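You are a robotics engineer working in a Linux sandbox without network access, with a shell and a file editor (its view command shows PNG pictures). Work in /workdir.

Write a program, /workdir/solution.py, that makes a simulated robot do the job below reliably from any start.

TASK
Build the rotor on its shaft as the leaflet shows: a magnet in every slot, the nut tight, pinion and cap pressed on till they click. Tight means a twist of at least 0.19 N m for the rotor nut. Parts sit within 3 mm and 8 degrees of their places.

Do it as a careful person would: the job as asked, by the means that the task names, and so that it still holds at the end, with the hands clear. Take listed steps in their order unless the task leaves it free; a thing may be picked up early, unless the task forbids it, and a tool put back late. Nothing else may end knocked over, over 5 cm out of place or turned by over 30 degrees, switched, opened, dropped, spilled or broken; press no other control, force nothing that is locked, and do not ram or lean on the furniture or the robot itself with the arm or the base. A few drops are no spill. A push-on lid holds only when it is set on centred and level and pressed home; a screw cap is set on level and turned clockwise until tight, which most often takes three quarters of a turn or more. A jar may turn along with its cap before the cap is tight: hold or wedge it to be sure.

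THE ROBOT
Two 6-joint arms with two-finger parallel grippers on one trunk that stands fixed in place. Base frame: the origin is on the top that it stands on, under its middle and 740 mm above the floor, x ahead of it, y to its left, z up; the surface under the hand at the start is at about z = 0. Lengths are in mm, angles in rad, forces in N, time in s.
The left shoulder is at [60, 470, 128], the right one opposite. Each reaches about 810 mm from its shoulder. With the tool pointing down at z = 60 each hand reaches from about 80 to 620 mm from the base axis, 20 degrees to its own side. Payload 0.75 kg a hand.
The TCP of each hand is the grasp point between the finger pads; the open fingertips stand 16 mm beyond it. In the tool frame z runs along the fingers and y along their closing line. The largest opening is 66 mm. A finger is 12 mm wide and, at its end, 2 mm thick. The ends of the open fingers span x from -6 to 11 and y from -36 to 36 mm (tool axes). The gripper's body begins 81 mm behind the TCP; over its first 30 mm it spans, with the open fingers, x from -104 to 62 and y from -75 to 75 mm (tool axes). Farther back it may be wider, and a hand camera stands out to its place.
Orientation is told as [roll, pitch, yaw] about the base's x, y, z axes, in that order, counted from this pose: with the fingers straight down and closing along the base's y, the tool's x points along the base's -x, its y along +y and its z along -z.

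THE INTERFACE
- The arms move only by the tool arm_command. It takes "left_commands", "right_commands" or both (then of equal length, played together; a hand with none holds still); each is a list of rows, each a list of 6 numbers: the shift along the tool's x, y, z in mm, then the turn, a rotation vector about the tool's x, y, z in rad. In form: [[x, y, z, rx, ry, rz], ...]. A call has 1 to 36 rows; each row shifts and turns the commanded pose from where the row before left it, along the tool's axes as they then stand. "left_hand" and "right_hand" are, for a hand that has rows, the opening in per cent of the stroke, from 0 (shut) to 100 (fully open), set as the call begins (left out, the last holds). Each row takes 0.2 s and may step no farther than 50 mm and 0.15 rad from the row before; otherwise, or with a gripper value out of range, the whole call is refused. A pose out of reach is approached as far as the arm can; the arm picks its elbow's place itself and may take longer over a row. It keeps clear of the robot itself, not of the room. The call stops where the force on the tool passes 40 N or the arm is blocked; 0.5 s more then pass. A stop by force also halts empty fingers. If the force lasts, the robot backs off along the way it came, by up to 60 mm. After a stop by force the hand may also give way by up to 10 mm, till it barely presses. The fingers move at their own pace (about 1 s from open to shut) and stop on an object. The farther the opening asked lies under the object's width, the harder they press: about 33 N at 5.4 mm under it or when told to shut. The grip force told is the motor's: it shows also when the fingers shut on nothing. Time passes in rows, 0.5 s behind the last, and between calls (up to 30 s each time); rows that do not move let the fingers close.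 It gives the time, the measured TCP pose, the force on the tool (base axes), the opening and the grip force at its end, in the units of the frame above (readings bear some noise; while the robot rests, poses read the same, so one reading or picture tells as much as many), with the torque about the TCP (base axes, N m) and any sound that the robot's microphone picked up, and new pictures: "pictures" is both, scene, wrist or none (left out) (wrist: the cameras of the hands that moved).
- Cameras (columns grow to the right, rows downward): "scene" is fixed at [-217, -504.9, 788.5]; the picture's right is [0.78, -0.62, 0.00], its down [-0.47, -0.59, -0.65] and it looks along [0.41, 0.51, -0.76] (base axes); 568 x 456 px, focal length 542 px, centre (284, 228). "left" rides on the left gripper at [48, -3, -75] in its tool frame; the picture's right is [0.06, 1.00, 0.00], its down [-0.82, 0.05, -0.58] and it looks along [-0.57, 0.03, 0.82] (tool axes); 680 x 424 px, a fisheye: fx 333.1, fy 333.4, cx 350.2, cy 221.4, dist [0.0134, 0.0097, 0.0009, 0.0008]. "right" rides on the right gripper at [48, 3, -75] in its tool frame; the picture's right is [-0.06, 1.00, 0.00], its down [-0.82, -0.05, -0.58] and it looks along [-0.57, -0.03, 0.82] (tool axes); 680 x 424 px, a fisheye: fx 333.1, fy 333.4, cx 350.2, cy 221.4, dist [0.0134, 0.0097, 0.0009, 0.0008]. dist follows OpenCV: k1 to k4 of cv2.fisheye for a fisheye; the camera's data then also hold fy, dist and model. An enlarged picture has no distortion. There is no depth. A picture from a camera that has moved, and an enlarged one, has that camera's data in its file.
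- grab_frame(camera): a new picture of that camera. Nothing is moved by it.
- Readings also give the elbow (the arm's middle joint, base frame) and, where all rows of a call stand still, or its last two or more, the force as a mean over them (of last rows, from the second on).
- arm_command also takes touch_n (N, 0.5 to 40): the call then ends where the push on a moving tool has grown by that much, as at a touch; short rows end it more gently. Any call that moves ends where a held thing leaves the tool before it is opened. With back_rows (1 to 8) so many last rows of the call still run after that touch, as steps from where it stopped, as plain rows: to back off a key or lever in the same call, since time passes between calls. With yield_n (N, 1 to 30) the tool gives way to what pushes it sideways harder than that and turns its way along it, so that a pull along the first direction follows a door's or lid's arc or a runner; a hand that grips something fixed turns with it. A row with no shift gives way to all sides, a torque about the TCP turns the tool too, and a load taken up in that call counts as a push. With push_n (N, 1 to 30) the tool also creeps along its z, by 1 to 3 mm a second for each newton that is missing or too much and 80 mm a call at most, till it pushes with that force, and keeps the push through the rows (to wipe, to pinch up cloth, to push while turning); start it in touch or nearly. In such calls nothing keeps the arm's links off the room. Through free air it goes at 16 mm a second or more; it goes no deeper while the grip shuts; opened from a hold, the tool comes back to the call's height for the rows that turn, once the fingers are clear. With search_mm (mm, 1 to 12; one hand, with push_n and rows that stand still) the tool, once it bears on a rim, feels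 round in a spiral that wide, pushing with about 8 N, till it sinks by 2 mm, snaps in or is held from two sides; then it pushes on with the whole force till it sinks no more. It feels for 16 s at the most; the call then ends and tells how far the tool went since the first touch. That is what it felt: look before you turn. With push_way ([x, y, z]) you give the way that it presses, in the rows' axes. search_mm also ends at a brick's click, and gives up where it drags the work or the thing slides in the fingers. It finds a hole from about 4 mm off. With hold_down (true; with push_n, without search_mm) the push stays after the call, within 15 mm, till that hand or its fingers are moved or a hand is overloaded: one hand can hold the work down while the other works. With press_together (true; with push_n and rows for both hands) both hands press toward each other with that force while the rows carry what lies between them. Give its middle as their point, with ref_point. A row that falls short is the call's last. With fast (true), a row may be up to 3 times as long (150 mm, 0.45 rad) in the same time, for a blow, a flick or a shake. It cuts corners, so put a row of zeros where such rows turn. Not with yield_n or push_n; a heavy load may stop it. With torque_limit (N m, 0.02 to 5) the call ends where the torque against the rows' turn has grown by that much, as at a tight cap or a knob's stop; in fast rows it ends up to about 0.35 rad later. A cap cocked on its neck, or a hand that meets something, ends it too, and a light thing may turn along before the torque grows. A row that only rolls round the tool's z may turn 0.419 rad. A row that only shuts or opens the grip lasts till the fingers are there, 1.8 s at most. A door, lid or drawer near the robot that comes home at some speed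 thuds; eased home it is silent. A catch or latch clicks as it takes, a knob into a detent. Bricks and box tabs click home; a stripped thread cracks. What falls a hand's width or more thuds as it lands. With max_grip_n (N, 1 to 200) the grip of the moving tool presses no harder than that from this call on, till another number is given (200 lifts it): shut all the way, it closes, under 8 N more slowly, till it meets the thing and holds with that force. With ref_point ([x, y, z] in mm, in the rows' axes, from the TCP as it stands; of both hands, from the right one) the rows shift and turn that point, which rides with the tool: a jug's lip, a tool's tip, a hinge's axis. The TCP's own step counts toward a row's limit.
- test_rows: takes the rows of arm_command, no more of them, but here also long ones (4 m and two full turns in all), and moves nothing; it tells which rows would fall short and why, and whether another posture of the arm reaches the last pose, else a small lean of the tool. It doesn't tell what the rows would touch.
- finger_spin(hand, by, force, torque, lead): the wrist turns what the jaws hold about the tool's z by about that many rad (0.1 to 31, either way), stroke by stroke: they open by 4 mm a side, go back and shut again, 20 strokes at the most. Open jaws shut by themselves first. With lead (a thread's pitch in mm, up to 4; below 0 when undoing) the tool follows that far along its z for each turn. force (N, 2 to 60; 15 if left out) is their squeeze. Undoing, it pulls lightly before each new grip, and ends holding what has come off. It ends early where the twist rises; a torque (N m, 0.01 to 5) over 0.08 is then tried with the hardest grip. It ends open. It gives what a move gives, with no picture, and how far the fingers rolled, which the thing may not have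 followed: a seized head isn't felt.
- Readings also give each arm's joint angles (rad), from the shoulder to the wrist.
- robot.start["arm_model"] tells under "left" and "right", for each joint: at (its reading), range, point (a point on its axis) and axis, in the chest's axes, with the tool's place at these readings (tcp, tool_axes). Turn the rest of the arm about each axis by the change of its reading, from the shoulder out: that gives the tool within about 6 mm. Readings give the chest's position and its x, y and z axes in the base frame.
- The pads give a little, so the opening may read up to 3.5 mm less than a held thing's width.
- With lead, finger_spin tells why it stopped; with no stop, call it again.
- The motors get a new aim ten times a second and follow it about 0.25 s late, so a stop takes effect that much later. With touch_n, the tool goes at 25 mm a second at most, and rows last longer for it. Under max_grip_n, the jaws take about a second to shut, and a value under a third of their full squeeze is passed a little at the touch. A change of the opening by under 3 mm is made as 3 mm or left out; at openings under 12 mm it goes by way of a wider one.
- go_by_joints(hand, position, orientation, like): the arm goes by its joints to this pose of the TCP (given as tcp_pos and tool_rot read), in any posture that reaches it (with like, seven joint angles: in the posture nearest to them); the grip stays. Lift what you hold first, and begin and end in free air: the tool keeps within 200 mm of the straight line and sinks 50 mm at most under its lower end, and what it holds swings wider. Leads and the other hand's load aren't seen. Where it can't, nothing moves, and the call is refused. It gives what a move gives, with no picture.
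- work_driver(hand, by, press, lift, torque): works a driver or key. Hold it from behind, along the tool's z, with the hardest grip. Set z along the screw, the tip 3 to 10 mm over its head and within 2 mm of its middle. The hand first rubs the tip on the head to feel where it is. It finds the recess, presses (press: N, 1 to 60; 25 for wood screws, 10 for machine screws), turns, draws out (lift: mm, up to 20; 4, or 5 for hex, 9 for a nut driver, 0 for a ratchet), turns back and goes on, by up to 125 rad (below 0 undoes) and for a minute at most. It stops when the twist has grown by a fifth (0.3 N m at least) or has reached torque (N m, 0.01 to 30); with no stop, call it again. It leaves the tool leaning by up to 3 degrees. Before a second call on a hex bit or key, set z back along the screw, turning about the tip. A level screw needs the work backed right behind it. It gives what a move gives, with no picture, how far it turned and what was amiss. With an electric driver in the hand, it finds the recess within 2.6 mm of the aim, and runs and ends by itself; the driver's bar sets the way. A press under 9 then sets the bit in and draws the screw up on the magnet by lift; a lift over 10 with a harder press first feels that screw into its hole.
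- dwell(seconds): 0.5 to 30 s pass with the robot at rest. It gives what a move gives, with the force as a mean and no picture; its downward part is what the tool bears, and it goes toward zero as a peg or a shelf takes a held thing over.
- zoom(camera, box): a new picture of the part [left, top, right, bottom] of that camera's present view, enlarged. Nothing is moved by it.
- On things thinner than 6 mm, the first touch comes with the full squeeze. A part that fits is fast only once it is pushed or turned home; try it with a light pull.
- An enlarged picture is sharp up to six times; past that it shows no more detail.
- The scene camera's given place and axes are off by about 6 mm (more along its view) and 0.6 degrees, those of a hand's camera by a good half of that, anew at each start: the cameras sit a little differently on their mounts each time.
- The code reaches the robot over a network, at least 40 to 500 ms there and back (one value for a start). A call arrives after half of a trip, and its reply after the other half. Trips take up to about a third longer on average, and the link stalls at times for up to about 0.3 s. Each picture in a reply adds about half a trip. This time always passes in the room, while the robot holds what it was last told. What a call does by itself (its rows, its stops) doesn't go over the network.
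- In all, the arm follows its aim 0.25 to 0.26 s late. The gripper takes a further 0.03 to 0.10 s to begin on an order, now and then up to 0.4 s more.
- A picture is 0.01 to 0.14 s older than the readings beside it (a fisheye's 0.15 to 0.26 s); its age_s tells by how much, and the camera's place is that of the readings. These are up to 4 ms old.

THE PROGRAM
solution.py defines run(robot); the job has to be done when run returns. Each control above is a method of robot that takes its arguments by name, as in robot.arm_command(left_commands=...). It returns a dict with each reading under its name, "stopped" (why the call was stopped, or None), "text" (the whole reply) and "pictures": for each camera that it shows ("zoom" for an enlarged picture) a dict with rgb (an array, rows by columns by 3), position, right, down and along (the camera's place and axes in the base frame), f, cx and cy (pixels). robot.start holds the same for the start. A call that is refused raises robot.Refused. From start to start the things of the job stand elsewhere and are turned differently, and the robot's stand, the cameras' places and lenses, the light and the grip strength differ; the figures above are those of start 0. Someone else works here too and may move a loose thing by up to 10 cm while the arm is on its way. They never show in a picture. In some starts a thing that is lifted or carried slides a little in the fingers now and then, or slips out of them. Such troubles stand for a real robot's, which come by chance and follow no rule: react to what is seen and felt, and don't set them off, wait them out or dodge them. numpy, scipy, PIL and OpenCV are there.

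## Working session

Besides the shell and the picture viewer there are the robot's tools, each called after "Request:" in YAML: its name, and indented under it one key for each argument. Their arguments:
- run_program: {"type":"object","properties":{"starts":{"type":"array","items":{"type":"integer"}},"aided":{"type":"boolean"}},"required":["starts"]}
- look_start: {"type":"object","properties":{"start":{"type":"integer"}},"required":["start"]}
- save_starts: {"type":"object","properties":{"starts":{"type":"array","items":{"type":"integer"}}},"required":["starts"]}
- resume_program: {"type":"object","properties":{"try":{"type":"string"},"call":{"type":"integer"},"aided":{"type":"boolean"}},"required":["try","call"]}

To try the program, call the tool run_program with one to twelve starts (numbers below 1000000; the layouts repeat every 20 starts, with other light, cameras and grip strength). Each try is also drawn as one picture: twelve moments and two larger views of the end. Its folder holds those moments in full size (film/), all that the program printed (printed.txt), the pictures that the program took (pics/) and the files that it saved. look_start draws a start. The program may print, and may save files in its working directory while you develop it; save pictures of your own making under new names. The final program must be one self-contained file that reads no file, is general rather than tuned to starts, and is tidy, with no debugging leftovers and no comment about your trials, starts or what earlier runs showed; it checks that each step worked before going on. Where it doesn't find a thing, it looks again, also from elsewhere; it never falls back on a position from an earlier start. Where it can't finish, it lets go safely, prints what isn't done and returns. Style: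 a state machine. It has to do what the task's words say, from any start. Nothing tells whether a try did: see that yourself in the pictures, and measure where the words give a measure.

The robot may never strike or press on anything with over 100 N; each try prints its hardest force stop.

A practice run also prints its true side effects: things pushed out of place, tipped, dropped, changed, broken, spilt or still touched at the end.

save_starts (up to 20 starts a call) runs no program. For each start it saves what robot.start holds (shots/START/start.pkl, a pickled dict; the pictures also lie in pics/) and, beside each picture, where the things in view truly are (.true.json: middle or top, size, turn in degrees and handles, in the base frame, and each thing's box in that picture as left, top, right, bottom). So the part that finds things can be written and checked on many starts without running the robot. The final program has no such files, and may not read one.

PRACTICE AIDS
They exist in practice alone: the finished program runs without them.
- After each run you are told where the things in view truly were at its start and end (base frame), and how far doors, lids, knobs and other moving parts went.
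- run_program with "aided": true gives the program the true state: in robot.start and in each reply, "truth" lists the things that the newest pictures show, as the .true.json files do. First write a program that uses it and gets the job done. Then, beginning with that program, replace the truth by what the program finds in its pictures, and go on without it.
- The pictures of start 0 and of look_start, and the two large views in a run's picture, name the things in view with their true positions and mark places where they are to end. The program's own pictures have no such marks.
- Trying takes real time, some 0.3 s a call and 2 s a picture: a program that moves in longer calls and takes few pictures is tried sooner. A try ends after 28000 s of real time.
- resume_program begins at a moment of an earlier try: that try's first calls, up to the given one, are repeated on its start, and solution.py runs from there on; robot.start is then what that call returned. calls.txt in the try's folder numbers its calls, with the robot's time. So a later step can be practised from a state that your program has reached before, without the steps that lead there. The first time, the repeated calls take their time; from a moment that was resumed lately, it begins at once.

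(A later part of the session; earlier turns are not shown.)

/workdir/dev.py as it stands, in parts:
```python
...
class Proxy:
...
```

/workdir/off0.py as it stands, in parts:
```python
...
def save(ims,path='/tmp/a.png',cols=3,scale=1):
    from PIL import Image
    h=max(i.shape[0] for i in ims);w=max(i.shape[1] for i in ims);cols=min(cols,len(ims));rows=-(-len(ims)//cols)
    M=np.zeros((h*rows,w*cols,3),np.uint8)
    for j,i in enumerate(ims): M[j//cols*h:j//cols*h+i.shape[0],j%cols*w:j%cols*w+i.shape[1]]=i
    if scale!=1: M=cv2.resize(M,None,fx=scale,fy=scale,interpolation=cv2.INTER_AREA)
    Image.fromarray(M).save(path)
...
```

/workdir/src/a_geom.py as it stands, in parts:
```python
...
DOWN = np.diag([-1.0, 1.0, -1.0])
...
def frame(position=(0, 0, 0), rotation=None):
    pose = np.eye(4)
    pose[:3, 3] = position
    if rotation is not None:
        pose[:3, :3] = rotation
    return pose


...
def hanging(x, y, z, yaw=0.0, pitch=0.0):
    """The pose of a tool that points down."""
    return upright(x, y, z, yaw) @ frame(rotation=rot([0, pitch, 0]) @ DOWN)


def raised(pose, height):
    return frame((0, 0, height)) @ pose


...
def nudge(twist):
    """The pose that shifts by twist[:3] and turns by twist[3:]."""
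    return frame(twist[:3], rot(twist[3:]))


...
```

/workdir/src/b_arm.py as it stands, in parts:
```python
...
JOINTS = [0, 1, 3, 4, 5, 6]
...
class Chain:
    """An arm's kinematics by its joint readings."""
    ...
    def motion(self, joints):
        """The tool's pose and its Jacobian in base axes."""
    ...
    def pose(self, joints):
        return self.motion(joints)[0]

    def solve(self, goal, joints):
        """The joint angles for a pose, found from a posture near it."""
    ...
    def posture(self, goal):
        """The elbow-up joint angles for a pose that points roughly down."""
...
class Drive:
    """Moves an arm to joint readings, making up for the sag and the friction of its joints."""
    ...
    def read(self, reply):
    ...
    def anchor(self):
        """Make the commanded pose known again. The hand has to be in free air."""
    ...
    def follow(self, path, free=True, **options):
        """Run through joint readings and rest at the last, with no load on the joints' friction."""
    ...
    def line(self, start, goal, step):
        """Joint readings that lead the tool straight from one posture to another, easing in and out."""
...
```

Request:
run_program:
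  starts: [20,22,23,24,25,26,27,28]

```text
start 20: the program ran to its end; ended at 65 s after 31 calls; force stops 0; side effects: none; picture: runs/011_start20/film.png
truly, at the start (base frame, mm): brass end ring middle [183.0, 150.0, 4.0], turned -164.0 degrees; brass end ring middle [61.0, 237.0, 4.0], turned 163.0 degrees; slotted rotor core middle [183.0, 59.0, 10.0], turned 154.0 degrees; slotted rotor core middle [212.0, 240.0, 10.0], turned -141.0 degrees; rotor magnet middle [44.0, -91.0, 16.0], turned -92.0 degrees; rotor magnet middle [43.0, -127.0, 16.0], turned -92.0 degrees; rotor magnet middle [42.0, -163.0, 16.0], turned -92.0 degrees; rotor magnet middle [41.0, -199.0, 16.0], turned -92.0 degrees; rotor magnet middle [40.0, -235.0, 16.0], turned -92.0 degrees; rotor magnet middle [38.0, -271.0, 16.0], turned -92.0 degrees; rotor magnet middle [110.0, -93.0, 16.0], turned -92.0 degrees; rotor magnet middle [109.0, -129.0, 16.0], turned -92.0 degrees; rotor magnet middle [108.0, -165.0, 16.0], turned -92.0 degrees; rotor magnet middle [107.0, -201.0, 16.0], turned -92.0 degrees; rotor magnet middle [106.0, -237.0, 16.0], turned -92.0 degrees; rotor magnet middle [104.0, -273.0, 16.0], turned -92.0 degrees
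truly, at the end (base frame, mm): brass end ring middle [183.0, 150.0, 4.0], turned -164.0 degrees; brass end ring middle [61.0, 237.0, 4.0], turned 163.0 degrees; slotted rotor core middle [183.0, 59.0, 10.0], turned 154.0 degrees; slotted rotor core middle [212.0, 240.0, 10.0], turned -141.0 degrees; rotor magnet middle [44.0, -91.0, 16.0], turned -92.0 degrees; rotor magnet middle [43.0, -127.0, 16.0], turned -92.0 degrees; rotor magnet middle [42.0, -163.0, 16.0], turned -92.0 degrees; rotor magnet middle [41.0, -199.0, 16.0], turned -92.0 degrees; rotor magnet middle [40.0, -235.0, 16.0], turned -92.0 degrees; rotor magnet middle [38.0, -271.0, 16.0], turned -92.0 degrees; rotor magnet middle [110.0, -93.0, 16.0], turned -92.0 degrees; rotor magnet middle [109.0, -129.0, 16.0], turned -92.0 degrees; rotor magnet middle [108.0, -165.0, 16.0], turned -92.0 degrees; rotor magnet middle [107.0, -201.0, 16.0], turned -92.0 degrees; rotor magnet middle [106.0, -237.0, 16.0], turned -92.0 degrees; rotor magnet middle [104.0, -273.0, 16.0], turned -92.0 degrees

start 22: the program ran to its end; ended at 79 s after 30 calls; force stops 0; side effects: none; picture: runs/011_start22/film.png
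truly, at the start (base frame, mm): brass end ring middle [16.0, 126.0, 4.0], turned -161.0 degrees; brass end ring middle [83.0, 298.0, 4.0], turned 138.0 degrees; slotted rotor core middle [178.0, 178.0, 10.0], turned 161.0 degrees; slotted rotor core middle [177.0, 312.0, 10.0], turned 176.0 degrees; rotor magnet middle [118.0, -85.0, 16.0], turned -103.0 degrees; rotor magnet middle [110.0, -120.0, 16.0], turned -103.0 degrees; rotor magnet middle [102.0, -155.0, 16.0], turned -103.0 degrees; rotor magnet middle [94.0, -190.0, 16.0], turned -103.0 degrees; rotor magnet middle [86.0, -225.0, 16.0], turned -103.0 degrees; rotor magnet middle [78.0, -261.0, 16.0], turned -103.0 degrees; rotor magnet middle [182.0, -100.0, 16.0], turned -103.0 degrees; rotor magnet middle [174.0, -135.0, 16.0], turned -103.0 degrees; rotor magnet middle [166.0, -170.0, 16.0], turned -103.0 degrees; rotor magnet middle [158.0, -205.0, 16.0], turned -103.0 degrees; rotor magnet middle [150.0, -240.0, 16.0], turned -103.0 degrees; rotor magnet middle [142.0, -275.0, 16.0], turned -103.0 degrees
truly, at the end (base frame, mm): brass end ring middle [16.0, 126.0, 4.0], turned -161.0 degrees; brass end ring middle [83.0, 298.0, 4.0], turned 138.0 degrees; slotted rotor core middle [178.0, 178.0, 10.0], turned 161.0 degrees; slotted rotor core middle [177.0, 312.0, 10.0], turned 176.0 degrees; rotor magnet middle [118.0, -85.0, 16.0], turned -103.0 degrees; rotor magnet middle [110.0, -120.0, 16.0], turned -103.0 degrees; rotor magnet middle [102.0, -155.0, 16.0], turned -103.0 degrees; rotor magnet middle [94.0, -190.0, 16.0], turned -103.0 degrees; rotor magnet middle [86.0, -225.0, 16.0], turned -103.0 degrees; rotor magnet middle [78.0, -261.0, 16.0], turned -103.0 degrees; rotor magnet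 middle [182.0, -100.0, 16.0], turned -103.0 degrees; rotor magnet middle [174.0, -135.0, 16.0], turned -103.0 degrees; rotor magnet middle [166.0, -170.0, 16.0], turned -103.0 degrees; rotor magnet middle [158.0, -205.0, 16.0], turned -103.0 degrees; rotor magnet middle [150.0, -240.0, 16.0], turned -103.0 degrees; rotor magnet middle [142.0, -275.0, 16.0], turned -103.0 degrees

start 23: the program ran to its end; ended at 77 s after 30 calls; force stops 0; side effects: none; picture: runs/011_start23/film.png
truly, at the start (base frame, mm): brass end ring middle [45.0, 106.0, 4.0], turned -130.0 degrees; brass end ring middle [18.0, 242.0, 4.0], turned 160.0 degrees; slotted rotor core middle [183.0, 148.0, 10.0], turned -176.0 degrees; slotted rotor core middle [200.0, 276.0, 10.0], turned -129.0 degrees; rotor magnet middle [23.0, -92.0, 16.0], turned -93.0 degrees; rotor magnet middle [21.0, -127.0, 16.0], turned -93.0 degrees; rotor magnet middle [19.0, -163.0, 16.0], turned -93.0 degrees; rotor magnet middle [17.0, -199.0, 16.0], turned -93.0 degrees; rotor magnet middle [15.0, -235.0, 16.0], turned -93.0 degrees; rotor magnet middle [13.0, -271.0, 16.0], turned -93.0 degrees; rotor magnet middle [89.0, -95.0, 16.0], turned -93.0 degrees; rotor magnet middle [87.0, -131.0, 16.0], turned -93.0 degrees; rotor magnet middle [85.0, -167.0, 16.0], turned -93.0 degrees; rotor magnet middle [83.0, -203.0, 16.0], turned -93.0 degrees; rotor magnet middle [81.0, -239.0, 16.0], turned -93.0 degrees; rotor magnet middle [79.0, -275.0, 16.0], turned -93.0 degrees
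truly, at the end (base frame, mm): brass end ring middle [45.0, 106.0, 4.0], turned -130.0 degrees; brass end ring middle [18.0, 242.0, 4.0], turned 160.0 degrees; slotted rotor core middle [183.0, 148.0, 10.0], turned -176.0 degrees; slotted rotor core middle [200.0, 276.0, 10.0], turned -129.0 degrees; rotor magnet middle [23.0, -92.0, 16.0], turned -93.0 degrees; rotor magnet middle [21.0, -127.0, 16.0], turned -93.0 degrees; rotor magnet middle [19.0, -163.0, 16.0], turned -93.0 degrees; rotor magnet middle [17.0, -199.0, 16.0], turned -93.0 degrees; rotor magnet middle [15.0, -235.0, 16.0], turned -93.0 degrees; rotor magnet middle [13.0, -271.0, 16.0], turned -93.0 degrees; rotor magnet middle [89.0, -95.0, 16.0], turned -93.0 degrees; rotor magnet middle [87.0, -131.0, 16.0], turned -93.0 degrees; rotor magnet middle [85.0, -167.0, 16.0], turned -93.0 degrees; rotor magnet middle [83.0, -203.0, 16.0], turned -93.0 degrees; rotor magnet middle [81.0, -239.0, 16.0], turned -93.0 degrees; rotor magnet middle [79.0, -275.0, 16.0], turned -93.0 degrees

start 24: the program ran to its end; ended at 68 s after 30 calls; force stops 0; side effects: none; picture: runs/011_start24/film.png
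truly, at the start (base frame, mm): brass end ring middle [99.0, 107.0, 4.0], turned -178.0 degrees; brass end ring middle [61.0, 265.0, 4.0], turned 163.0 degrees; slotted rotor core middle [198.0, 203.0, 10.0], turned -167.0 degrees; slotted rotor core middle [178.0, 294.0, 10.0], turned -173.0 degrees; rotor magnet middle [113.0, -47.0, 16.0], turned -97.0 degrees; rotor magnet middle [108.0, -83.0, 16.0], turned -97.0 degrees; rotor magnet middle [104.0, -119.0, 16.0], turned -97.0 degrees; rotor magnet middle [100.0, -154.0, 16.0], turned -97.0 degrees; rotor magnet middle [96.0, -190.0, 16.0], turned -97.0 degrees; rotor magnet middle [91.0, -226.0, 16.0], turned -97.0 degrees; rotor magnet middle [178.0, -55.0, 16.0], turned -97.0 degrees; rotor magnet middle [174.0, -91.0, 16.0], turned -97.0 degrees; rotor magnet middle [170.0, -126.0, 16.0], turned -97.0 degrees; rotor magnet middle [165.0, -162.0, 16.0], turned -97.0 degrees; rotor magnet middle [161.0, -198.0, 16.0], turned -97.0 degrees; rotor magnet middle [157.0, -234.0, 16.0], turned -97.0 degrees
truly, at the end (base frame, mm): brass end ring middle [99.0, 107.0, 4.0], turned -178.0 degrees; brass end ring middle [61.0, 265.0, 4.0], turned 163.0 degrees; slotted rotor core middle [198.0, 203.0, 10.0], turned -167.0 degrees; slotted rotor core middle [178.0, 294.0, 10.0], turned -173.0 degrees; rotor magnet middle [113.0, -47.0, 16.0], turned -97.0 degrees; rotor magnet middle [108.0, -83.0, 16.0], turned -97.0 degrees; rotor magnet middle [104.0, -119.0, 16.0], turned -97.0 degrees; rotor magnet middle [100.0, -154.0, 16.0], turned -97.0 degrees; rotor magnet middle [96.0, -190.0, 16.0], turned -97.0 degrees; rotor magnet middle [91.0, -226.0, 16.0], turned -97.0 degrees; rotor magnet middle [178.0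, -55.0, 16.0], turned -97.0 degrees; rotor magnet middle [174.0, -91.0, 16.0], turned -97.0 degrees; rotor magnet middle [170.0, -126.0, 16.0], turned -97.0 degrees; rotor magnet middle [165.0, -162.0, 16.0], turned -97.0 degrees; rotor magnet middle [161.0, -198.0, 16.0], turned -97.0 degrees; rotor magnet middle [157.0, -234.0, 16.0], turned -97.0 degrees

start 25: the program ran to its end; ended at 76 s after 30 calls; force stops 0; side effects: none; picture: runs/011_start25/film.png
truly, at the start (base frame, mm): brass end ring middle [59.0, 198.0, 4.0], turned -136.0 degrees; brass end ring middle [75.0, 321.0, 4.0], turned 138.0 degrees; slotted rotor core middle [69.0, 96.0, 10.0], turned 167.0 degrees; slotted rotor core middle [186.0, 289.0, 10.0], turned -136.0 degrees; rotor magnet middle [93.0, -107.0, 16.0], turned -84.0 degrees; rotor magnet middle [97.0, -143.0, 16.0], turned -84.0 degrees; rotor magnet middle [101.0, -178.0, 16.0], turned -84.0 degrees; rotor magnet middle [105.0, -214.0, 16.0], turned -84.0 degrees; rotor magnet middle [109.0, -250.0, 16.0], turned -84.0 degrees; rotor magnet middle [113.0, -286.0, 16.0], turned -84.0 degrees; rotor magnet middle [158.0, -100.0, 16.0], turned -84.0 degrees; rotor magnet middle [162.0, -135.0, 16.0], turned -84.0 degrees; rotor magnet middle [166.0, -171.0, 16.0], turned -84.0 degrees; rotor magnet middle [170.0, -207.0, 16.0], turned -84.0 degrees; rotor magnet middle [174.0, -243.0, 16.0], turned -84.0 degrees; rotor magnet middle [178.0, -279.0, 16.0], turned -84.0 degrees
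truly, at the end (base frame, mm): brass end ring middle [59.0, 198.0, 4.0], turned -136.0 degrees; brass end ring middle [75.0, 321.0, 4.0], turned 138.0 degrees; slotted rotor core middle [69.0, 96.0, 10.0], turned 167.0 degrees; slotted rotor core middle [186.0, 289.0, 10.0], turned -136.0 degrees; rotor magnet middle [93.0, -107.0, 16.0], turned -84.0 degrees; rotor magnet middle [97.0, -143.0, 16.0], turned -84.0 degrees; rotor magnet middle [101.0, -178.0, 16.0], turned -84.0 degrees; rotor magnet middle [105.0, -214.0, 16.0], turned -84.0 degrees; rotor magnet middle [109.0, -250.0, 16.0], turned -84.0 degrees; rotor magnet middle [113.0, -286.0, 16.0], turned -84.0 degrees; rotor magnet middle [158.0, -100.0, 16.0], turned -84.0 degrees; rotor magnet middle [162.0, -135.0, 16.0], turned -84.0 degrees; rotor magnet middle [166.0, -171.0, 16.0], turned -84.0 degrees; rotor magnet middle [170.0, -207.0, 16.0], turned -84.0 degrees; rotor magnet middle [174.0, -243.0, 16.0], turned -84.0 degrees; rotor magnet middle [178.0, -279.0, 16.0], turned -84.0 degrees

start 26: the program ran to its end; ended at 74 s after 30 calls; force stops 0; side effects: none; picture: runs/011_start26/film.png
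truly, at the start (base frame, mm): brass end ring middle [58.0, 150.0, 4.0], turned -149.0 degrees; brass end ring middle [63.0, 311.0, 4.0], turned 140.0 degrees; slotted rotor core middle [103.0, 63.0, 10.0], turned 168.0 degrees; slotted rotor core middle [193.0, 181.0, 10.0], turned -134.0 degrees; rotor magnet middle [23.0, -97.0, 16.0], turned -86.0 degrees; rotor magnet middle [26.0, -133.0, 16.0], turned -86.0 degrees; rotor magnet middle [28.0, -169.0, 16.0], turned -86.0 degrees; rotor magnet middle [30.0, -205.0, 16.0], turned -86.0 degrees; rotor magnet middle [33.0, -241.0, 16.0], turned -86.0 degrees; rotor magnet middle [35.0, -277.0, 16.0], turned -86.0 degrees; rotor magnet middle [89.0, -93.0, 16.0], turned -86.0 degrees; rotor magnet middle [92.0, -129.0, 16.0], turned -86.0 degrees; rotor magnet middle [94.0, -165.0, 16.0], turned -86.0 degrees; rotor magnet middle [96.0, -201.0, 16.0], turned -86.0 degrees; rotor magnet middle [99.0, -237.0, 16.0], turned -86.0 degrees; rotor magnet middle [101.0, -272.0, 16.0], turned -86.0 degrees
truly, at the end (base frame, mm): brass end ring middle [58.0, 150.0, 4.0], turned -149.0 degrees; brass end ring middle [63.0, 311.0, 4.0], turned 140.0 degrees; slotted rotor core middle [103.0, 63.0, 10.0], turned 168.0 degrees; slotted rotor core middle [193.0, 181.0, 10.0], turned -134.0 degrees; rotor magnet middle [23.0, -97.0, 16.0], turned -86.0 degrees; rotor magnet middle [26.0, -133.0, 16.0], turned -86.0 degrees; rotor magnet middle [28.0, -169.0, 16.0], turned -86.0 degrees; rotor magnet middle [30.0, -205.0, 16.0], turned -86.0 degrees; rotor magnet middle [33.0, -241.0, 16.0], turned -86.0 degrees; rotor magnet middle [35.0, -277.0, 16.0], turned -86.0 degrees; rotor magnet middle [89.0, -93.0, 16.0],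 turned -86.0 degrees; rotor magnet middle [92.0, -129.0, 16.0], turned -86.0 degrees; rotor magnet middle [94.0, -165.0, 16.0], turned -86.0 degrees; rotor magnet middle [96.0, -201.0, 16.0], turned -86.0 degrees; rotor magnet middle [99.0, -237.0, 16.0], turned -86.0 degrees; rotor magnet middle [101.0, -272.0, 16.0], turned -86.0 degrees

start 27: the program ran to its end; ended at 67 s after 30 calls; force stops 0; side effects: none; picture: runs/011_start27/film.png
truly, at the start (base frame, mm): brass end ring middle [22.0, 117.0, 4.0], turned -172.0 degrees; brass end ring middle [33.0, 268.0, 4.0], turned 166.0 degrees; slotted rotor core middle [150.0, 156.0, 10.0], turned -173.0 degrees; slotted rotor core middle [176.0, 288.0, 10.0], turned -165.0 degrees; rotor magnet middle [21.0, -125.0, 16.0], turned -79.0 degrees; rotor magnet middle [28.0, -161.0, 16.0], turned -79.0 degrees; rotor magnet middle [35.0, -196.0, 16.0], turned -79.0 degrees; rotor magnet middle [41.0, -231.0, 16.0], turned -79.0 degrees; rotor magnet middle [48.0, -267.0, 16.0], turned -79.0 degrees; rotor magnet middle [55.0, -302.0, 16.0], turned -79.0 degrees; rotor magnet middle [86.0, -113.0, 16.0], turned -79.0 degrees; rotor magnet middle [93.0, -148.0, 16.0], turned -79.0 degrees; rotor magnet middle [99.0, -184.0, 16.0], turned -79.0 degrees; rotor magnet middle [106.0, -219.0, 16.0], turned -79.0 degrees; rotor magnet middle [113.0, -254.0, 16.0], turned -79.0 degrees; rotor magnet middle [120.0, -290.0, 16.0], turned -79.0 degrees
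truly, at the end (base frame, mm): brass end ring middle [22.0, 117.0, 4.0], turned -172.0 degrees; brass end ring middle [33.0, 268.0, 4.0], turned 166.0 degrees; slotted rotor core middle [150.0, 156.0, 10.0], turned -173.0 degrees; slotted rotor core middle [176.0, 288.0, 10.0], turned -165.0 degrees; rotor magnet middle [21.0, -125.0, 16.0], turned -79.0 degrees; rotor magnet middle [28.0, -161.0, 16.0], turned -79.0 degrees; rotor magnet middle [35.0, -196.0, 16.0], turned -79.0 degrees; rotor magnet middle [41.0, -231.0, 16.0], turned -79.0 degrees; rotor magnet middle [48.0, -267.0, 16.0], turned -79.0 degrees; rotor magnet middle [55.0, -302.0, 16.0], turned -79.0 degrees; rotor magnet middle [86.0, -113.0, 16.0], turned -79.0 degrees; rotor magnet middle [93.0, -148.0, 16.0], turned -79.0 degrees; rotor magnet middle [99.0, -184.0, 16.0], turned -79.0 degrees; rotor magnet middle [106.0, -219.0, 16.0], turned -79.0 degrees; rotor magnet middle [113.0, -254.0, 16.0], turned -79.0 degrees; rotor magnet middle [120.0, -290.0, 16.0], turned -79.0 degrees

start 28: the program ran to its end; ended at 69 s after 30 calls; force stops 0; side effects: none; picture: runs/011_start28/film.png
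truly, at the start (base frame, mm): brass end ring middle [32.0, 192.0, 4.0], turned -151.0 degrees; brass end ring middle [49.0, 297.0, 4.0], turned 171.0 degrees; slotted rotor core middle [163.0, 184.0, 10.0], turned 168.0 degrees; slotted rotor core middle [191.0, 302.0, 10.0], turned -163.0 degrees; rotor magnet middle [58.0, -85.0, 16.0], turned -87.0 degrees; rotor magnet middle [60.0, -121.0, 16.0], turned -87.0 degrees; rotor magnet middle [61.0, -157.0, 16.0], turned -87.0 degrees; rotor magnet middle [63.0, -193.0, 16.0], turned -87.0 degrees; rotor magnet middle [64.0, -229.0, 16.0], turned -87.0 degrees; rotor magnet middle [66.0, -265.0, 16.0], turned -87.0 degrees; rotor magnet middle [124.0, -82.0, 16.0], turned -87.0 degrees; rotor magnet middle [126.0, -118.0, 16.0], turned -87.0 degrees; rotor magnet middle [127.0, -154.0, 16.0], turned -87.0 degrees; rotor magnet middle [129.0, -190.0, 16.0], turned -87.0 degrees; rotor magnet middle [130.0, -226.0, 16.0], turned -87.0 degrees; rotor magnet middle [132.0, -262.0, 16.0], turned -87.0 degrees
truly, at the end (base frame, mm): brass end ring middle [32.0, 192.0, 4.0], turned -151.0 degrees; brass end ring middle [49.0, 297.0, 4.0], turned 171.0 degrees; slotted rotor core middle [163.0, 184.0, 10.0], turned 168.0 degrees; slotted rotor core middle [191.0, 302.0, 10.0], turned -163.0 degrees; rotor magnet middle [58.0, -85.0, 16.0], turned -87.0 degrees; rotor magnet middle [60.0, -121.0, 16.0], turned -87.0 degrees; rotor magnet middle [61.0, -157.0, 16.0], turned -87.0 degrees; rotor magnet middle [63.0, -193.0, 16.0], turned -87.0 degrees; rotor magnet middle [64.0, -229.0, 16.0], turned -87.0 degrees; rotor magnet middle [66.0, -265.0, 16.0], turned -87.0 degrees; rotor magnet middle [124.0, -82.0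, 16.0], turned -87.0 degrees; rotor magnet middle [126.0, -118.0, 16.0], turned -87.0 degrees; rotor magnet middle [127.0, -154.0, 16.0], turned -87.0 degrees; rotor magnet middle [129.0, -190.0, 16.0], turned -87.0 degrees; rotor magnet middle [130.0, -226.0, 16.0], turned -87.0 degrees; rotor magnet middle [132.0, -262.0, 16.0], turned -87.0 degrees
```

```bash
cd /workdir; ls runs; cat runs/011*/out.txt; tail -1 runs/011*/calls.txt; python3 - <<'E'
import pickle,glob
from off0 import save
L=pickle.load(open(glob.glob('runs/011*/log.pkl')[0],'rb'))
ims=[p['rgb'] for n,k,r in L[1:] for c,p in (r.get('pictures') or {}).items() if c=='zoom']
save(ims,'/tmp/a.png',3,0.6)
E
```

```text
002_start14
003_start14
004_start14
005_start14
006_start14
007_start14
008_start14
009_start13
010_start1
011_start20
011_start22
011_start23
011_start24
011_start25
011_start26
011_start27
011_start28
left 3 True miss [  1.048 -17.104  -1.159  -0.423   2.618   2.798] mm [-2.7  1.3  3.6] sag [4.317 6.073] play [14.  7.]
right 5 True miss [  0.094 -12.319  -2.535  -1.231   1.91   -0.349] mm [-1.6 -1.1  3.1] sag [8.145 4.972] play [14.  7.]
left 6 True miss [ 0.35   6.419  3.083 -1.848 -7.142 -2.094] mm [ 1.  -1.2 -2.3] sag [9.452 8.539] play [14.  7.]
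left 8 True miss [ 5.741 -0.29   5.337  2.364  4.218  5.379] mm [-2.6  1.  -1.1] sag [ 9.22  12.809] play [14.  7.]
left 10 True miss [-1.663  8.854 -5.148 -0.325  4.49  -0.72 ] mm [ 0.9 -0.7 -2. ] sag [16.303  8.69 ] play [14.  7.]
left 13 True miss [-2.851  6.349 -7.229  2.404 -0.609 -0.88 ] mm [ 1.3 -1.6 -0.9] sag [21.382  5.798] play [14.     4.108]
left 16 True miss [-4.588 -0.895  2.286 -2.919 -2.174 -2.226] mm [ 2.4  0.8 -0.3] sag [20.666  7.627] play [14.     4.108]
left 18 True miss [ -2.48  -24.127   2.426  -0.442  -5.134  -7.632] mm [-2.4  1.9  3.9] sag [4.666 9.568] play [14.     4.108]
right 19 True miss [-0.816  6.425  5.919  0.345 -5.436  2.46 ] mm [ 0.4  0.5 -3. ] sag [13.284  9.707] play [14.  7.]
right 21 True miss [-0.64   4.43  -7.168  0.124  3.86  -5.852] mm [0.5 1.  0.7] sag [16.829  3.973] play [14.  7.]
right 23 True miss [ 3.55  -4.568  6.624  0.564  3.255  7.44 ] mm [-2.  -1.7  0.3] sag [13.174  9.272] play [14.  7.]
right 26 True miss [ -1.645  12.973 -12.264   0.569   5.591  -1.653] mm [ 1.1  1.7 -2.6] sag [23.553  4.366] play [14.     2.094]
right 29 True miss [ 0.77  -2.739  1.225 -2.853 -3.384  1.113] mm [0.3 0.2 0.8] sag [21.361  5.346] play [14.     2.094]
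right 31 True miss [ -2.202 -19.187  -4.843  -1.949  -0.979  -1.719] mm [-1.5 -1.7  5.1] sag [6.012 1.472] play [14.     2.094]
left 2 True miss [ -0.493 -14.243  -1.618  -4.952   2.573   3.232] mm [-1.7  2.1  3.2] sag [6.605 5.705] play [14.  7.]
right 4 True miss [ -5.059 -13.357  -4.611   1.094   4.971  -2.986] mm [-1.8 -1.8  3.9] sag [7.314 3.311] play [14.  7.]
left 5 True miss [-3.874  1.206  2.899  5.11  -2.52  -6.153] mm [-0.2 -0.1 -1.2] sag [7.57  8.025] play [14.  7.]
left 7 True miss [-2.212 -1.693  8.408 -5.602 -5.526 -7.955] mm [ 1.4  1.3 -1.8] sag [ 6.216 14.751] play [14.  7.]
left 9 True miss [  4.287  13.782 -16.077  -0.668   7.318   2.602] mm [-0.9 -3.  -1.1] sag [17.241  1.889] play [14.  7.]
left 12 True miss [ 3.116 -2.701  0.383  2.417 -8.421  9.075] mm [-1.6 -1.9  1.2] sag [15.08   2.042] play [14.     7.153]
left 15 True miss [ 2.484  9.21   5.367  0.758 -1.951  0.36 ] mm [-1.3  0.2 -5.5] sag [22.448  6.336] play [14.     7.153]
left 17 True miss [  1.31  -19.26    2.232  -2.515   8.14    0.552] mm [-4.2  2.5  3. ] sag [7.041 8.122] play [14.     7.153]
right 18 True miss [ 4.891  8.73  -3.757  1.092 -1.031  3.436] mm [-0.1  2.3 -0.8] sag [14.299  0.306] play [14.  7.]
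right 20 True miss [ 7.208 -5.223 19.032  2.896 -9.698  8.566] mm [-3.2 -1.3 -3.8] sag [10.12  15.532] play [14.  7.]
right 22 True miss [-2.851  8.921 -7.269 -2.715  3.867 -4.795] mm [ 1.9  0.9 -1.5] sag [17.257  9.717] play [14.  7.]
right 25 True miss [ -2.165   1.399  -4.181   0.284 -11.531  -1.199] mm [1.7 2.9 0.6] sag [18.376  8.044] play [14.     5.327]
right 28 True miss [-3.039  0.234  6.05  -0.524 -4.352 -0.976] mm [ 1.2 -0.9 -1.9] sag [18.563 12.884] play [14.     5.327]
right 30 True miss [  9.206 -15.805 -12.265  -5.069  12.56    4.85 ] mm [-3.3 -0.9  6.6] sag [5.92  3.072] play [14.     5.327]
left 2 True miss [ -2.423 -15.348  -1.901  -1.297  -0.17   -0.854] mm [-1.5  1.6  3.5] sag [5.722 5.479] play [14.  7.]
right 4 True miss [  0.736 -14.986  -4.252  -3.077   7.239   1.857] mm [-2.6 -1.9  4.1] sag [6.011 3.599] play [14.  7.]
left 5 True miss [-3.77   1.044  0.344 -0.405  4.094 -2.811] mm [ 0.3  1.1 -0.1] sag [6.558 5.754] play [14.  7.]
left 7 True miss [ 5.879  2.246  0.967  0.367 -2.036  2.939] mm [-1.5 -1.1 -1. ] sag [8.354 6.527] play [14.  7.]
left 9 True miss [ 2.924  8.46   1.31   1.553 -2.159  1.855] mm [-1.1 -1.5 -3.8] sag [15.122  7.575] play [14.  7.]
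left 12 True miss [-1.522  3.222 -3.507  3.317 -5.101  0.433] mm [ 0.5 -1.8 -0.5] sag [17.7    6.172] play [14.     5.597]
left 15 True miss [ 2.246  2.484  3.523 -5.201 -2.216  0.909] mm [-0.   0.3 -2.1] sag [19.688  8.991] play [14.     5.597]
left 17 True miss [  1.591 -14.797  -0.597  -3.963   3.861   2.527] mm [-2.4  1.8  3. ] sag [7.85  8.513] play [14.     5.597]
right 18 True miss [ 1.503  4.684 -1.361  1.689 -7.012 -0.867] mm [ 0.5  2.2 -0.9] sag [9.758 2.51 ] play [14.  7.]
right 20 True miss [ 0.95  -3.094 16.847  0.726 -0.832  3.958] mm [-1.5 -3.1 -3.4] sag [ 7.283 15.988] play [14.  7.]
right 22 True miss [-4.131  4.896  4.795  0.469 -1.313 -1.488] mm [ 1.5 -0.4 -3.2] sag [11.199 19.824] play [14.  7.]
right 25 True miss [  0.771   8.404 -14.204  -0.323  -1.47   -4.234] mm [0.5 3.5 0.2] sag [17.923 14.142] play [14.     1.319]
right 28 True miss [ -1.258   4.285 -12.814   1.854   1.779  -4.473] mm [0.9 2.7 2. ] sag [21.351  3.891] play [14.     1.319]
right 30 True miss [  2.639 -14.168  -5.741  -1.905   1.622   4.073] mm [-1.6 -0.7  4.4] sag [10.017 -0.702] play [14.     1.319]
left 2 True miss [ -1.177 -10.601  -5.014  -1.15    4.902  -1.617] mm [-1.5  1.3  3.5] sag [9.519 2.989] play [14.  7.]
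right 4 True miss [ -6.035 -12.532  -0.366  -2.994   3.127   0.119] mm [-1.4 -2.7  2.5] sag [7.975 6.708] play [14.  7.]
left 5 True miss [ 4.387 -1.083  4.866 -2.274 -7.278  4.937] mm [-0.1 -0.6 -1.3] sag [8.653 6.882] play [14.  7.]
left 7 True miss [-7.074 -1.209  4.888  4.532  3.263 -8.547] mm [ 0.5  2.1 -0.8] sag [ 7.685 10.792] play [14.  7.]
left 9 True miss [ 3.62   9.489 -6.943 -2.559  4.053  4.481] mm [-0.6 -1.6 -1.8] sag [15.277  5.238] play [14.  7.]
left 12 True miss [ 1.836  2.986  0.527  1.949 -3.061  1.804] mm [-1.1 -0.9 -1.6] sag [17.665  5.449] play [14.     7.211]
left 15 True miss [ 3.988  5.509  0.551 -5.713 -0.329  2.719] mm [-0.5 -0.3 -2.5] sag [22.072  5.89 ] play [14.     7.211]
left 17 True miss [ -1.964 -23.464   2.931  -1.72    2.222  -4.489] mm [-3.6  2.7  3.6] sag [6.072 8.234] play [14.     7.211]
right 18 True miss [ 6.216  7.903 -3.932  1.926 -2.985  0.923] mm [-0.3  2.8 -0.7] sag [14.297  3.562] play [14.  7.]
right 20 True miss [ 0.142  6.39  -0.712  0.101  1.771 -1.505] mm [ 0.1  0.5 -1.6] sag [19.409  2.993] play [14.  7.]
right 22 True miss [-1.422 -2.504  2.212 -1.535  3.01  -3.11 ] mm [ 0.5 -1.4  0.6] sag [17.405  4.763] play [14.  7.]
right 25 True miss [ 0.661  5.563 -5.961  2.922  1.079  0.628] mm [-0.6  1.4 -0.9] sag [21.856  2.378] play [14.     4.615]
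right 28 True miss [-0.542  2.668 -1.116 -2.402 -4.258  1.753] mm [ 1.   1.  -0.8] sag [23.99   1.485] play [14.     4.615]
right 30 True miss [  1.903 -20.474   2.712  -3.211   1.297   3.036] mm [-3.2 -2.   3.1] sag [7.99  3.655] play [14.     4.615]
left 2 True miss [  2.07  -13.099  -5.459  -2.177   6.091   3.401] mm [-2.2  1.2  4.1] sag [7.521 2.633] play [14.  7.]
right 4 True miss [  9.994 -12.518  -5.124  -6.079   2.657  12.462] mm [-1.9 -0.2  3.9] sag [7.985 2.901] play [14.  7.]
left 5 True miss [-6.218  4.401  4.532  2.744 -9.8   -7.468] mm [ 1.3 -0.9 -2.5] sag [11.041  6.258] play [14.  7.]
left 7 True miss [5.561 2.791 2.216 1.246 8.101 9.773] mm [-2.3  0.9 -1. ] sag [13.274  8.031] play [14.  7.]
left 9 True miss [-1.996  5.752 -6.392 -3.37   7.036 -6.287] mm [ 1.4  0.1 -0.3] sag [17.875  2.917] play [14.  7.]
left 12 True miss [-1.207  7.708 -7.418  2.864 -3.724 -1.244] mm [ 0.6 -2.5 -1.5] sag [24.041 -0.05 ] play [14.     4.033]
left 15 True miss [-1.257 -3.836  7.486 -4.941 -0.829 -0.637] mm [ 1.   2.1 -0.6] sag [20.972  5.939] play [14.     4.033]
left 17 True miss [  0.666 -19.224  -6.89    0.788   1.94    0.764] mm [-2.3  0.9  5.7] sag [5.593 0.427] play [14.     4.033]
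right 18 True miss [ -6.377   0.534  14.097   5.425 -10.697  -4.418] mm [-0.1 -0.7 -4.3] sag [ 8.413 14.179] play [14.  7.]
right 20 True miss [ 3.179 13.815 -9.288 -0.161  8.134  0.322] mm [-0.3  2.  -1.3] sag [19.465  6.748] play [14.  7.]
right 22 True miss [-3.907 -7.47   9.581 -1.799 -1.546 -6.428] mm [ 1.3 -2.5  0.5] sag [13.488 14.414] play [14.  7.]
right 25 True miss [ -2.407   6.525 -11.513   2.409   3.512  -5.419] mm [1.1 1.7 0.3] sag [18.709  5.203] play [14.  7.]
right 28 True miss [-4.544  8.688  0.376 -0.402  0.148 -0.503] mm [ 2.  -0.3 -3.8] sag [25.659  5.504] play [14.  7.]
right 30 True miss [ 10.515 -19.506   0.437  -3.929  -2.727   7.527] mm [-2.8 -0.1  3.6] sag [10.054  5.853] play [14.  7.]
left 2 True miss [ -4.253 -17.676   0.932  -0.328   1.093  -2.48 ] mm [-2.3  2.2  3.1] sag [3.859 7.746] play [14.  7.]
right 4 True miss [ -5.569 -19.372  -2.063  -2.712   1.356  -4.308] mm [-1.9 -2.8  4.3] sag [2.503 5.35 ] play [14.  7.]
left 5 True miss [ 1.495  6.804 -4.56   0.003  1.16  -1.393] mm [ 0.4 -1.4 -0.1] sag [9.302 4.098] play [14.  7.]
left 7 True miss [ 2.369  1.465  8.682  2.467 -7.218  5.43 ] mm [-1.1 -0.3 -3. ] sag [10.475 11.044] play [14.  7.]
left 9 True miss [ 3.241  7.266 -1.271 -1.29   0.907  1.884] mm [-0.8 -1.1 -2.5] sag [16.287 10.027] play [14.  7.]
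left 12 True miss [ 1.521 -4.943  0.66  -4.493 -7.064 -3.462] mm [ 0.4 -1.   2.2] sag [12.333 10.291] play [14.     7.264]
left 15 True miss [-2.766  5.178  5.41   2.523 -0.602  0.889] mm [ 0.4  1.1 -3.8] sag [16.475 14.619] play [14.     7.264]
left 17 True miss [ -8.826 -17.594  -4.266  -2.045   7.121  -9.458] mm [-2.2  3.5  4.6] sag [ 2.4   11.206] play [14.     7.264]
right 18 True miss [ 4.68   6.902  0.724  7.467 -0.37   5.049] mm [-1.7  1.8 -1.7] sag [8.024 5.929] play [14.  7.]
right 20 True miss [ 3.819  8.731 -0.521 -3.625  1.122 -1.541] mm [-0.1  1.  -2.3] sag [15.009  5.512] play [14.  7.]
right 22 True miss [-0.401 10.351 -6.895 -0.433  1.6    3.345] mm [ 0.7  1.8 -2.3] sag [23.29  -0.004] play [14.  7.]
right 25 True miss [ 0.172 -3.881  0.274 -1.599 -7.042 -1.832] mm [0.5 1.1 1.8] sag [20.185  0.106] play [14.    7.11]
right 28 True miss [-0.963  1.638 10.118  1.072 -4.212 -3.116] mm [-0.2 -1.5 -3.7] sag [21.495  8.2  ] play [14.    7.11]
right 30 True miss [ 10.546 -21.761   0.411  -4.235   7.652  15.405] mm [-4.9 -1.3  4. ] sag [5.495 8.528] play [14.    7.11]
left 2 True miss [ -2.787 -11.134  -2.933   0.599   0.186  -0.819] mm [-1.  1.  3.] sag [9.093 4.654] play [14.  7.]
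right 4 True miss [ -1.607 -12.419   0.625   2.425  -3.019  -2.235] mm [-1.3 -0.5  2.2] sag [8.064 7.5  ] play [14.  7.]
left 5 True miss [ 0.711 -2.287  4.305  1.168  2.019 -3.834] mm [-1.   1.1 -0.6] sag [7.263 8.098] play [14.  7.]
left 7 True miss [-0.574  6.105  1.268 -0.866 -6.638 -2.295] mm [ 0.9 -1.5 -2.4] sag [12.147  9.112] play [14.  7.]
left 9 True miss [ 3.781 -2.398  5.077 -0.624  0.268  8.248] mm [-1.6  0.7 -0.3] sag [10.229 13.174] play [14.  7.]
left 12 True miss [ 0.225  3.721 -0.986  1.142 -7.603  0.2  ] mm [ 0.1 -1.9 -1.5] sag [13.206 12.779] play [14.     6.605]
left 15 True miss [-0.451  6.261 -2.546  0.124  3.563  1.529] mm [ 0.2 -0.1 -1.9] sag [18.215 10.742] play [14.     6.605]
left 17 True miss [  4.254 -19.592  -8.076  -2.311   8.486   0.582] mm [-3.4  1.4  6.1] sag [2.541 4.282] play [14.     6.605]
right 18 True miss [ 3.211 -0.305  2.072 -1.198  1.001  0.892] mm [-0.6 -0.3 -0.4] sag [7.82  9.158] play [14.  7.]
right 20 True miss [-1.789  9.247 -0.454  0.054 -2.439  0.735] mm [ 1.   1.3 -2.7] sag [15.218  8.795] play [14.  7.]
right 22 True miss [-3.814 -1.07   3.773 -0.732 -1.866 -2.047] mm [ 1.5 -0.8 -0.6] sag [14.362 11.813] play [14.  7.]
right 25 True miss [  2.648   6.287 -10.121  -0.801  -1.489  -1.35 ] mm [-0.5  2.8 -0. ] sag [19.392  7.765] play [14.     2.951]
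right 28 True miss [-2.686  4.89   1.089 -1.329 -1.152 -4.52 ] mm [ 1.4 -0.2 -2.4] sag [23.304  8.636] play [14.     2.951]
right 30 True miss [ -7.651 -15.218  -6.771   2.428   2.714  -7.229] mm [-1.3 -1.8  4.9] sag [11.129  3.219] play [14.     2.951]
left 2 True miss [ -1.647 -11.196  -2.571  -3.9     2.209  -4.688] mm [-1.1  1.8  2.9] sag [9.043 4.943] play [14.  7.]
right 4 True miss [  5.069 -15.083  -0.76   -6.835   3.539   7.36 ] mm [-2.4 -1.7  3.1] sag [5.934 6.392] play [14.  7.]
left 5 True miss [ 1.59   1.54   1.785  2.217 -2.183  2.25 ] mm [-0.5 -0.6 -0.9] sag [10.275  6.371] play [14.  7.]
left 7 True miss [-3.128  4.907 -0.039 -0.013  0.419 -0.896] mm [ 1.  -0.1 -1.4] sag [14.201  6.34 ] play [14.  7.]
left 9 True miss [2.749 0.59  2.982 2.49  0.146 5.506] mm [-1.6  0.  -1. ] sag [14.672  8.726] play [14.  7.]
left 12 True miss [-1.276  1.84  -3.28   1.626 -5.365 -4.303] mm [ 0.7 -1.7  0.1] sag [16.144  7.414] play [14.     5.688]
left 15 True miss [-0.307  7.532  0.35  -0.447  1.33  -4.259] mm [ 0.2  0.1 -3.3] sag [22.169  7.694] play [14.     5.688]
left 17 True miss [  3.715 -21.092  -2.981  -3.882   2.268   5.72 ] mm [-2.9  1.6  4.9] sag [6.169 5.309] play [14.     5.688]
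right 18 True miss [-5.841  5.679  2.354  4.465 -4.563 -4.856] mm [ 0.7  0.7 -2. ] sag [10.477  8.275] play [14.  7.]
right 20 True miss [-1.801  0.666 -0.918 -2.043  0.604 -7.298] mm [ 0.9 -0.2  0.1] sag [11.01   7.541] play [14.  7.]
right 22 True miss [-0.032  3.654  0.094  2.295 -0.081  4.691] mm [-0.3  0.5 -1.5] sag [13.933  7.616] play [14.  7.]
right 25 True miss [ 1.653 -0.364 -1.731 -0.345 -5.176 -1.354] mm [-0.4  1.5  0.7] sag [13.642  6.923] play [14.     6.308]
right 28 True miss [ 0.303  7.715  5.831 -0.23  -1.178 -1.686] mm [-0.3 -0.8 -5. ] sag [19.814 11.589] play [14.     6.308]
right 30 True miss [  2.102 -15.492  -8.022  -0.524   7.876   7.824] mm [-2.7 -1.1  5.3] sag [7.421 5.171] play [14.     6.308]tail: option used in invalid context -- 1
```

View /tmp/a.png

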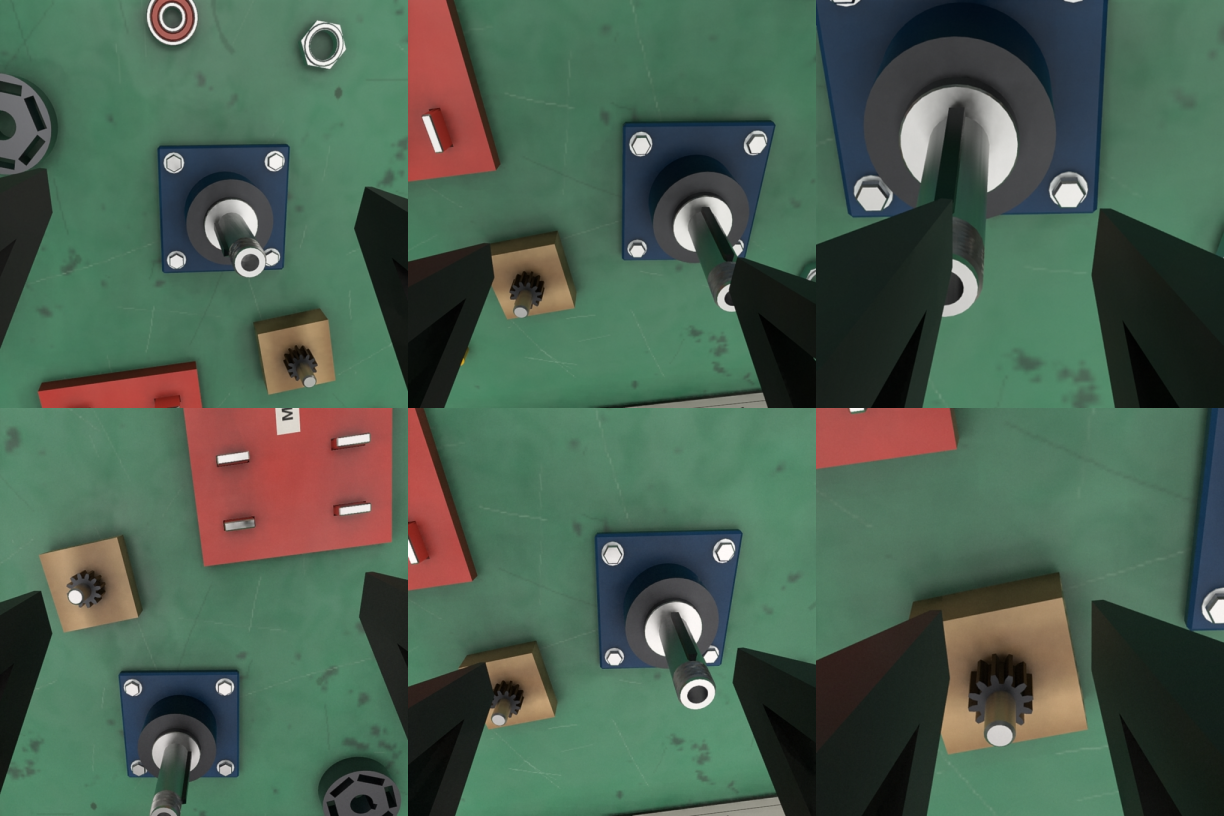

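```bash
cd /workdir && cat > lag.py <<'E'
import pickle,glob,sys,numpy as np
exec(open('src/a_geom.py').read()+open('src/b_arm.py').read())
np.set_printoptions(suppress=True, precision=2, linewidth=200)
def moves(f):
    L=pickle.load(open(f,'rb')); st=L[0][2]; C={s:Chain(st,s) for s in('left','right')}; O={}; M={}
    def meas(r,s): return C[s].solve(frame(r[s+'_tcp_pos'],Rotation.from_euler('xyz',r[s+'_tool_rot']).as_matrix()@DOWN),np.array(r[s+'_joint angles'])[JOINTS])
    for i,(n,k,r) in enumerate(L):
        if n=='go_by_joints':
            s=k['hand']; O[s]=frame(k['position'],Rotation.from_euler('xyz',k['orientation']).as_matrix()@DOWN); M[s]=meas(r,s)
        if n=='arm_command':
            s='left' if 'left_commands' in k else 'right'; m=meas(r,s); P=[]
            for row in k[s+'_commands']: O[s]=O[s]@nudge(row); P.append(O[s])
            if len(P)>=3 and len(P)<36:
                c=C[s].solve(P[-2],m); yield dict(i=i,side=s,m=m,m0=M[s],c=c,cend=C[s].solve(P[-1],m),chain=C[s],n=len(P),r=r)
            M[s]=m
if __name__=='__main__':
    D=[dict(d,f=f) for f in sorted(glob.glob(sys.argv[1])) for d in moves(f)]
    R=[]
    for j in range(6):
        X=[];y=[]
        for d in D:
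            m=d['m']; w=np.sign(d['c'][j]-d['cend'][j])
            g1=np.sin(m[1]+0.197); g2=np.sin(m[1]+m[2]+0.197)
            X.append([1,-w,g1,g2,-w*g1,-w*g2]); y.append((m[j]-d['c'][j])*1e3)
        X=np.array(X);y=np.array(y); X=X if j in(1,2) else X[:,:2]
        b=np.linalg.lstsq(X,y,rcond=None)[0]; R.append(y-X@b); print(j,b,'rms',R[-1].std().round(2))
    R=np.array(R).T; print(np.corrcoef(R.T))
    E=np.array([d['chain'].motion(d['m'])[1]@r for d,r in zip(D,R)]); print('cart mm',E[:,:3].std(0)/1e3,'mrad',E[:,3:].std(0))
    print((E[:14,:3]/1e3).T)
E
python3 lag.py 'runs/011*/log.pkl'
```

```text
0 [-0.18  2.57] rms 2.9
1 [-18.8  -72.36  20.89  31.9   10.55  88.28] rms 3.53
2 [  95.03 -238.82  -14.42  -88.33    1.65  253.85] rms 4.29
3 [0.16 1.62] rms 1.92
4 [-0.91  3.1 ] rms 3.15
5 [-0.14  2.82] rms 3.71
[[ 1.    0.05  0.04 -0.22 -0.    0.78]
 [ 0.05  1.   -0.74  0.14  0.39 -0.01]
 [ 0.04 -0.74  1.   -0.06 -0.58  0.18]
 [-0.22  0.14 -0.06  1.    0.   -0.06]
 [-0.    0.39 -0.58  0.    1.    0.05]
 [ 0.78 -0.01  0.18 -0.06  0.05  1.  ]]
cart mm [0.83 0.89 0.89] mrad [3.07 2.16 2.32]
[[ 0.03  0.08 -1.97 -1.23 -0.7   0.54  0.28  1.23 -1.06  0.15 -1.14 -0.14 -0.25 -0.11]
 [-0.02 -0.26  0.45  0.03 -0.3   0.59  0.33  1.58 -1.06  0.22 -0.49  0.87 -0.53  1.07]
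 [-0.33 -0.56  0.28 -0.41 -1.35  0.17 -1.73  0.72  1.1  -1.71  0.11 -0.23  0.48  0.19]]
```

```bash
cd /workdir && cat > /tmp/exp2.py <<'E'


def run(robot):
    import sys; sys.path.insert(0,'/workdir')
    from dev import Proxy
    so=sys.stdout; sys.stdout=open('out.txt','w')
    robot=Proxy(robot)
    try:
        D={s:Drive(robot,s) for s in ('left','right')}
        def go(d,*poses,**k):
            path=[];q=d.joints
            for p in poses:
                g=d.chain.posture(p); path+=d.line(q,g,35); q=g
            ok=d.follow(path,free=False,**k)
        for s,sg in (('left',1),('right',-1)):
            d=D[s]; d.anchor()
            go(d,raised(d.chain.pose(d.joints),20),hanging(230,sg*380,280,-sg*np.pi/2))
        for s,sg in (('left',1),('right',-1)):
            d=D[s]; d.sag=np.array([0,.018,.007,0,0,0]); d.play=np.array([.003,.02,.01,.003,.004,.003])
            for x,y,z in ((100,300,90),(170,150,170),(200,-10,170)):
                go(d,hanging(x,sg*y,z,0))
                q=d.joints.copy()
                for size in (0.03,0.006):
                  for w in (1,1,-1,-1,1,-1):
                    q=q+w*size*np.array([1,-1,1,1,1,1]); d.follow([q],free=False)
            go(d,hanging(170,sg*150,240,-sg*np.pi/2),hanging(230,sg*380,280,-sg*np.pi/2),opening=66)
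    finally:
        robot.save(); sys.stdout.close(); sys.stdout=so
E
cat src/a_geom.py src/b_arm.py /tmp/exp2.py > solution.py
```

```text
(no output)
```

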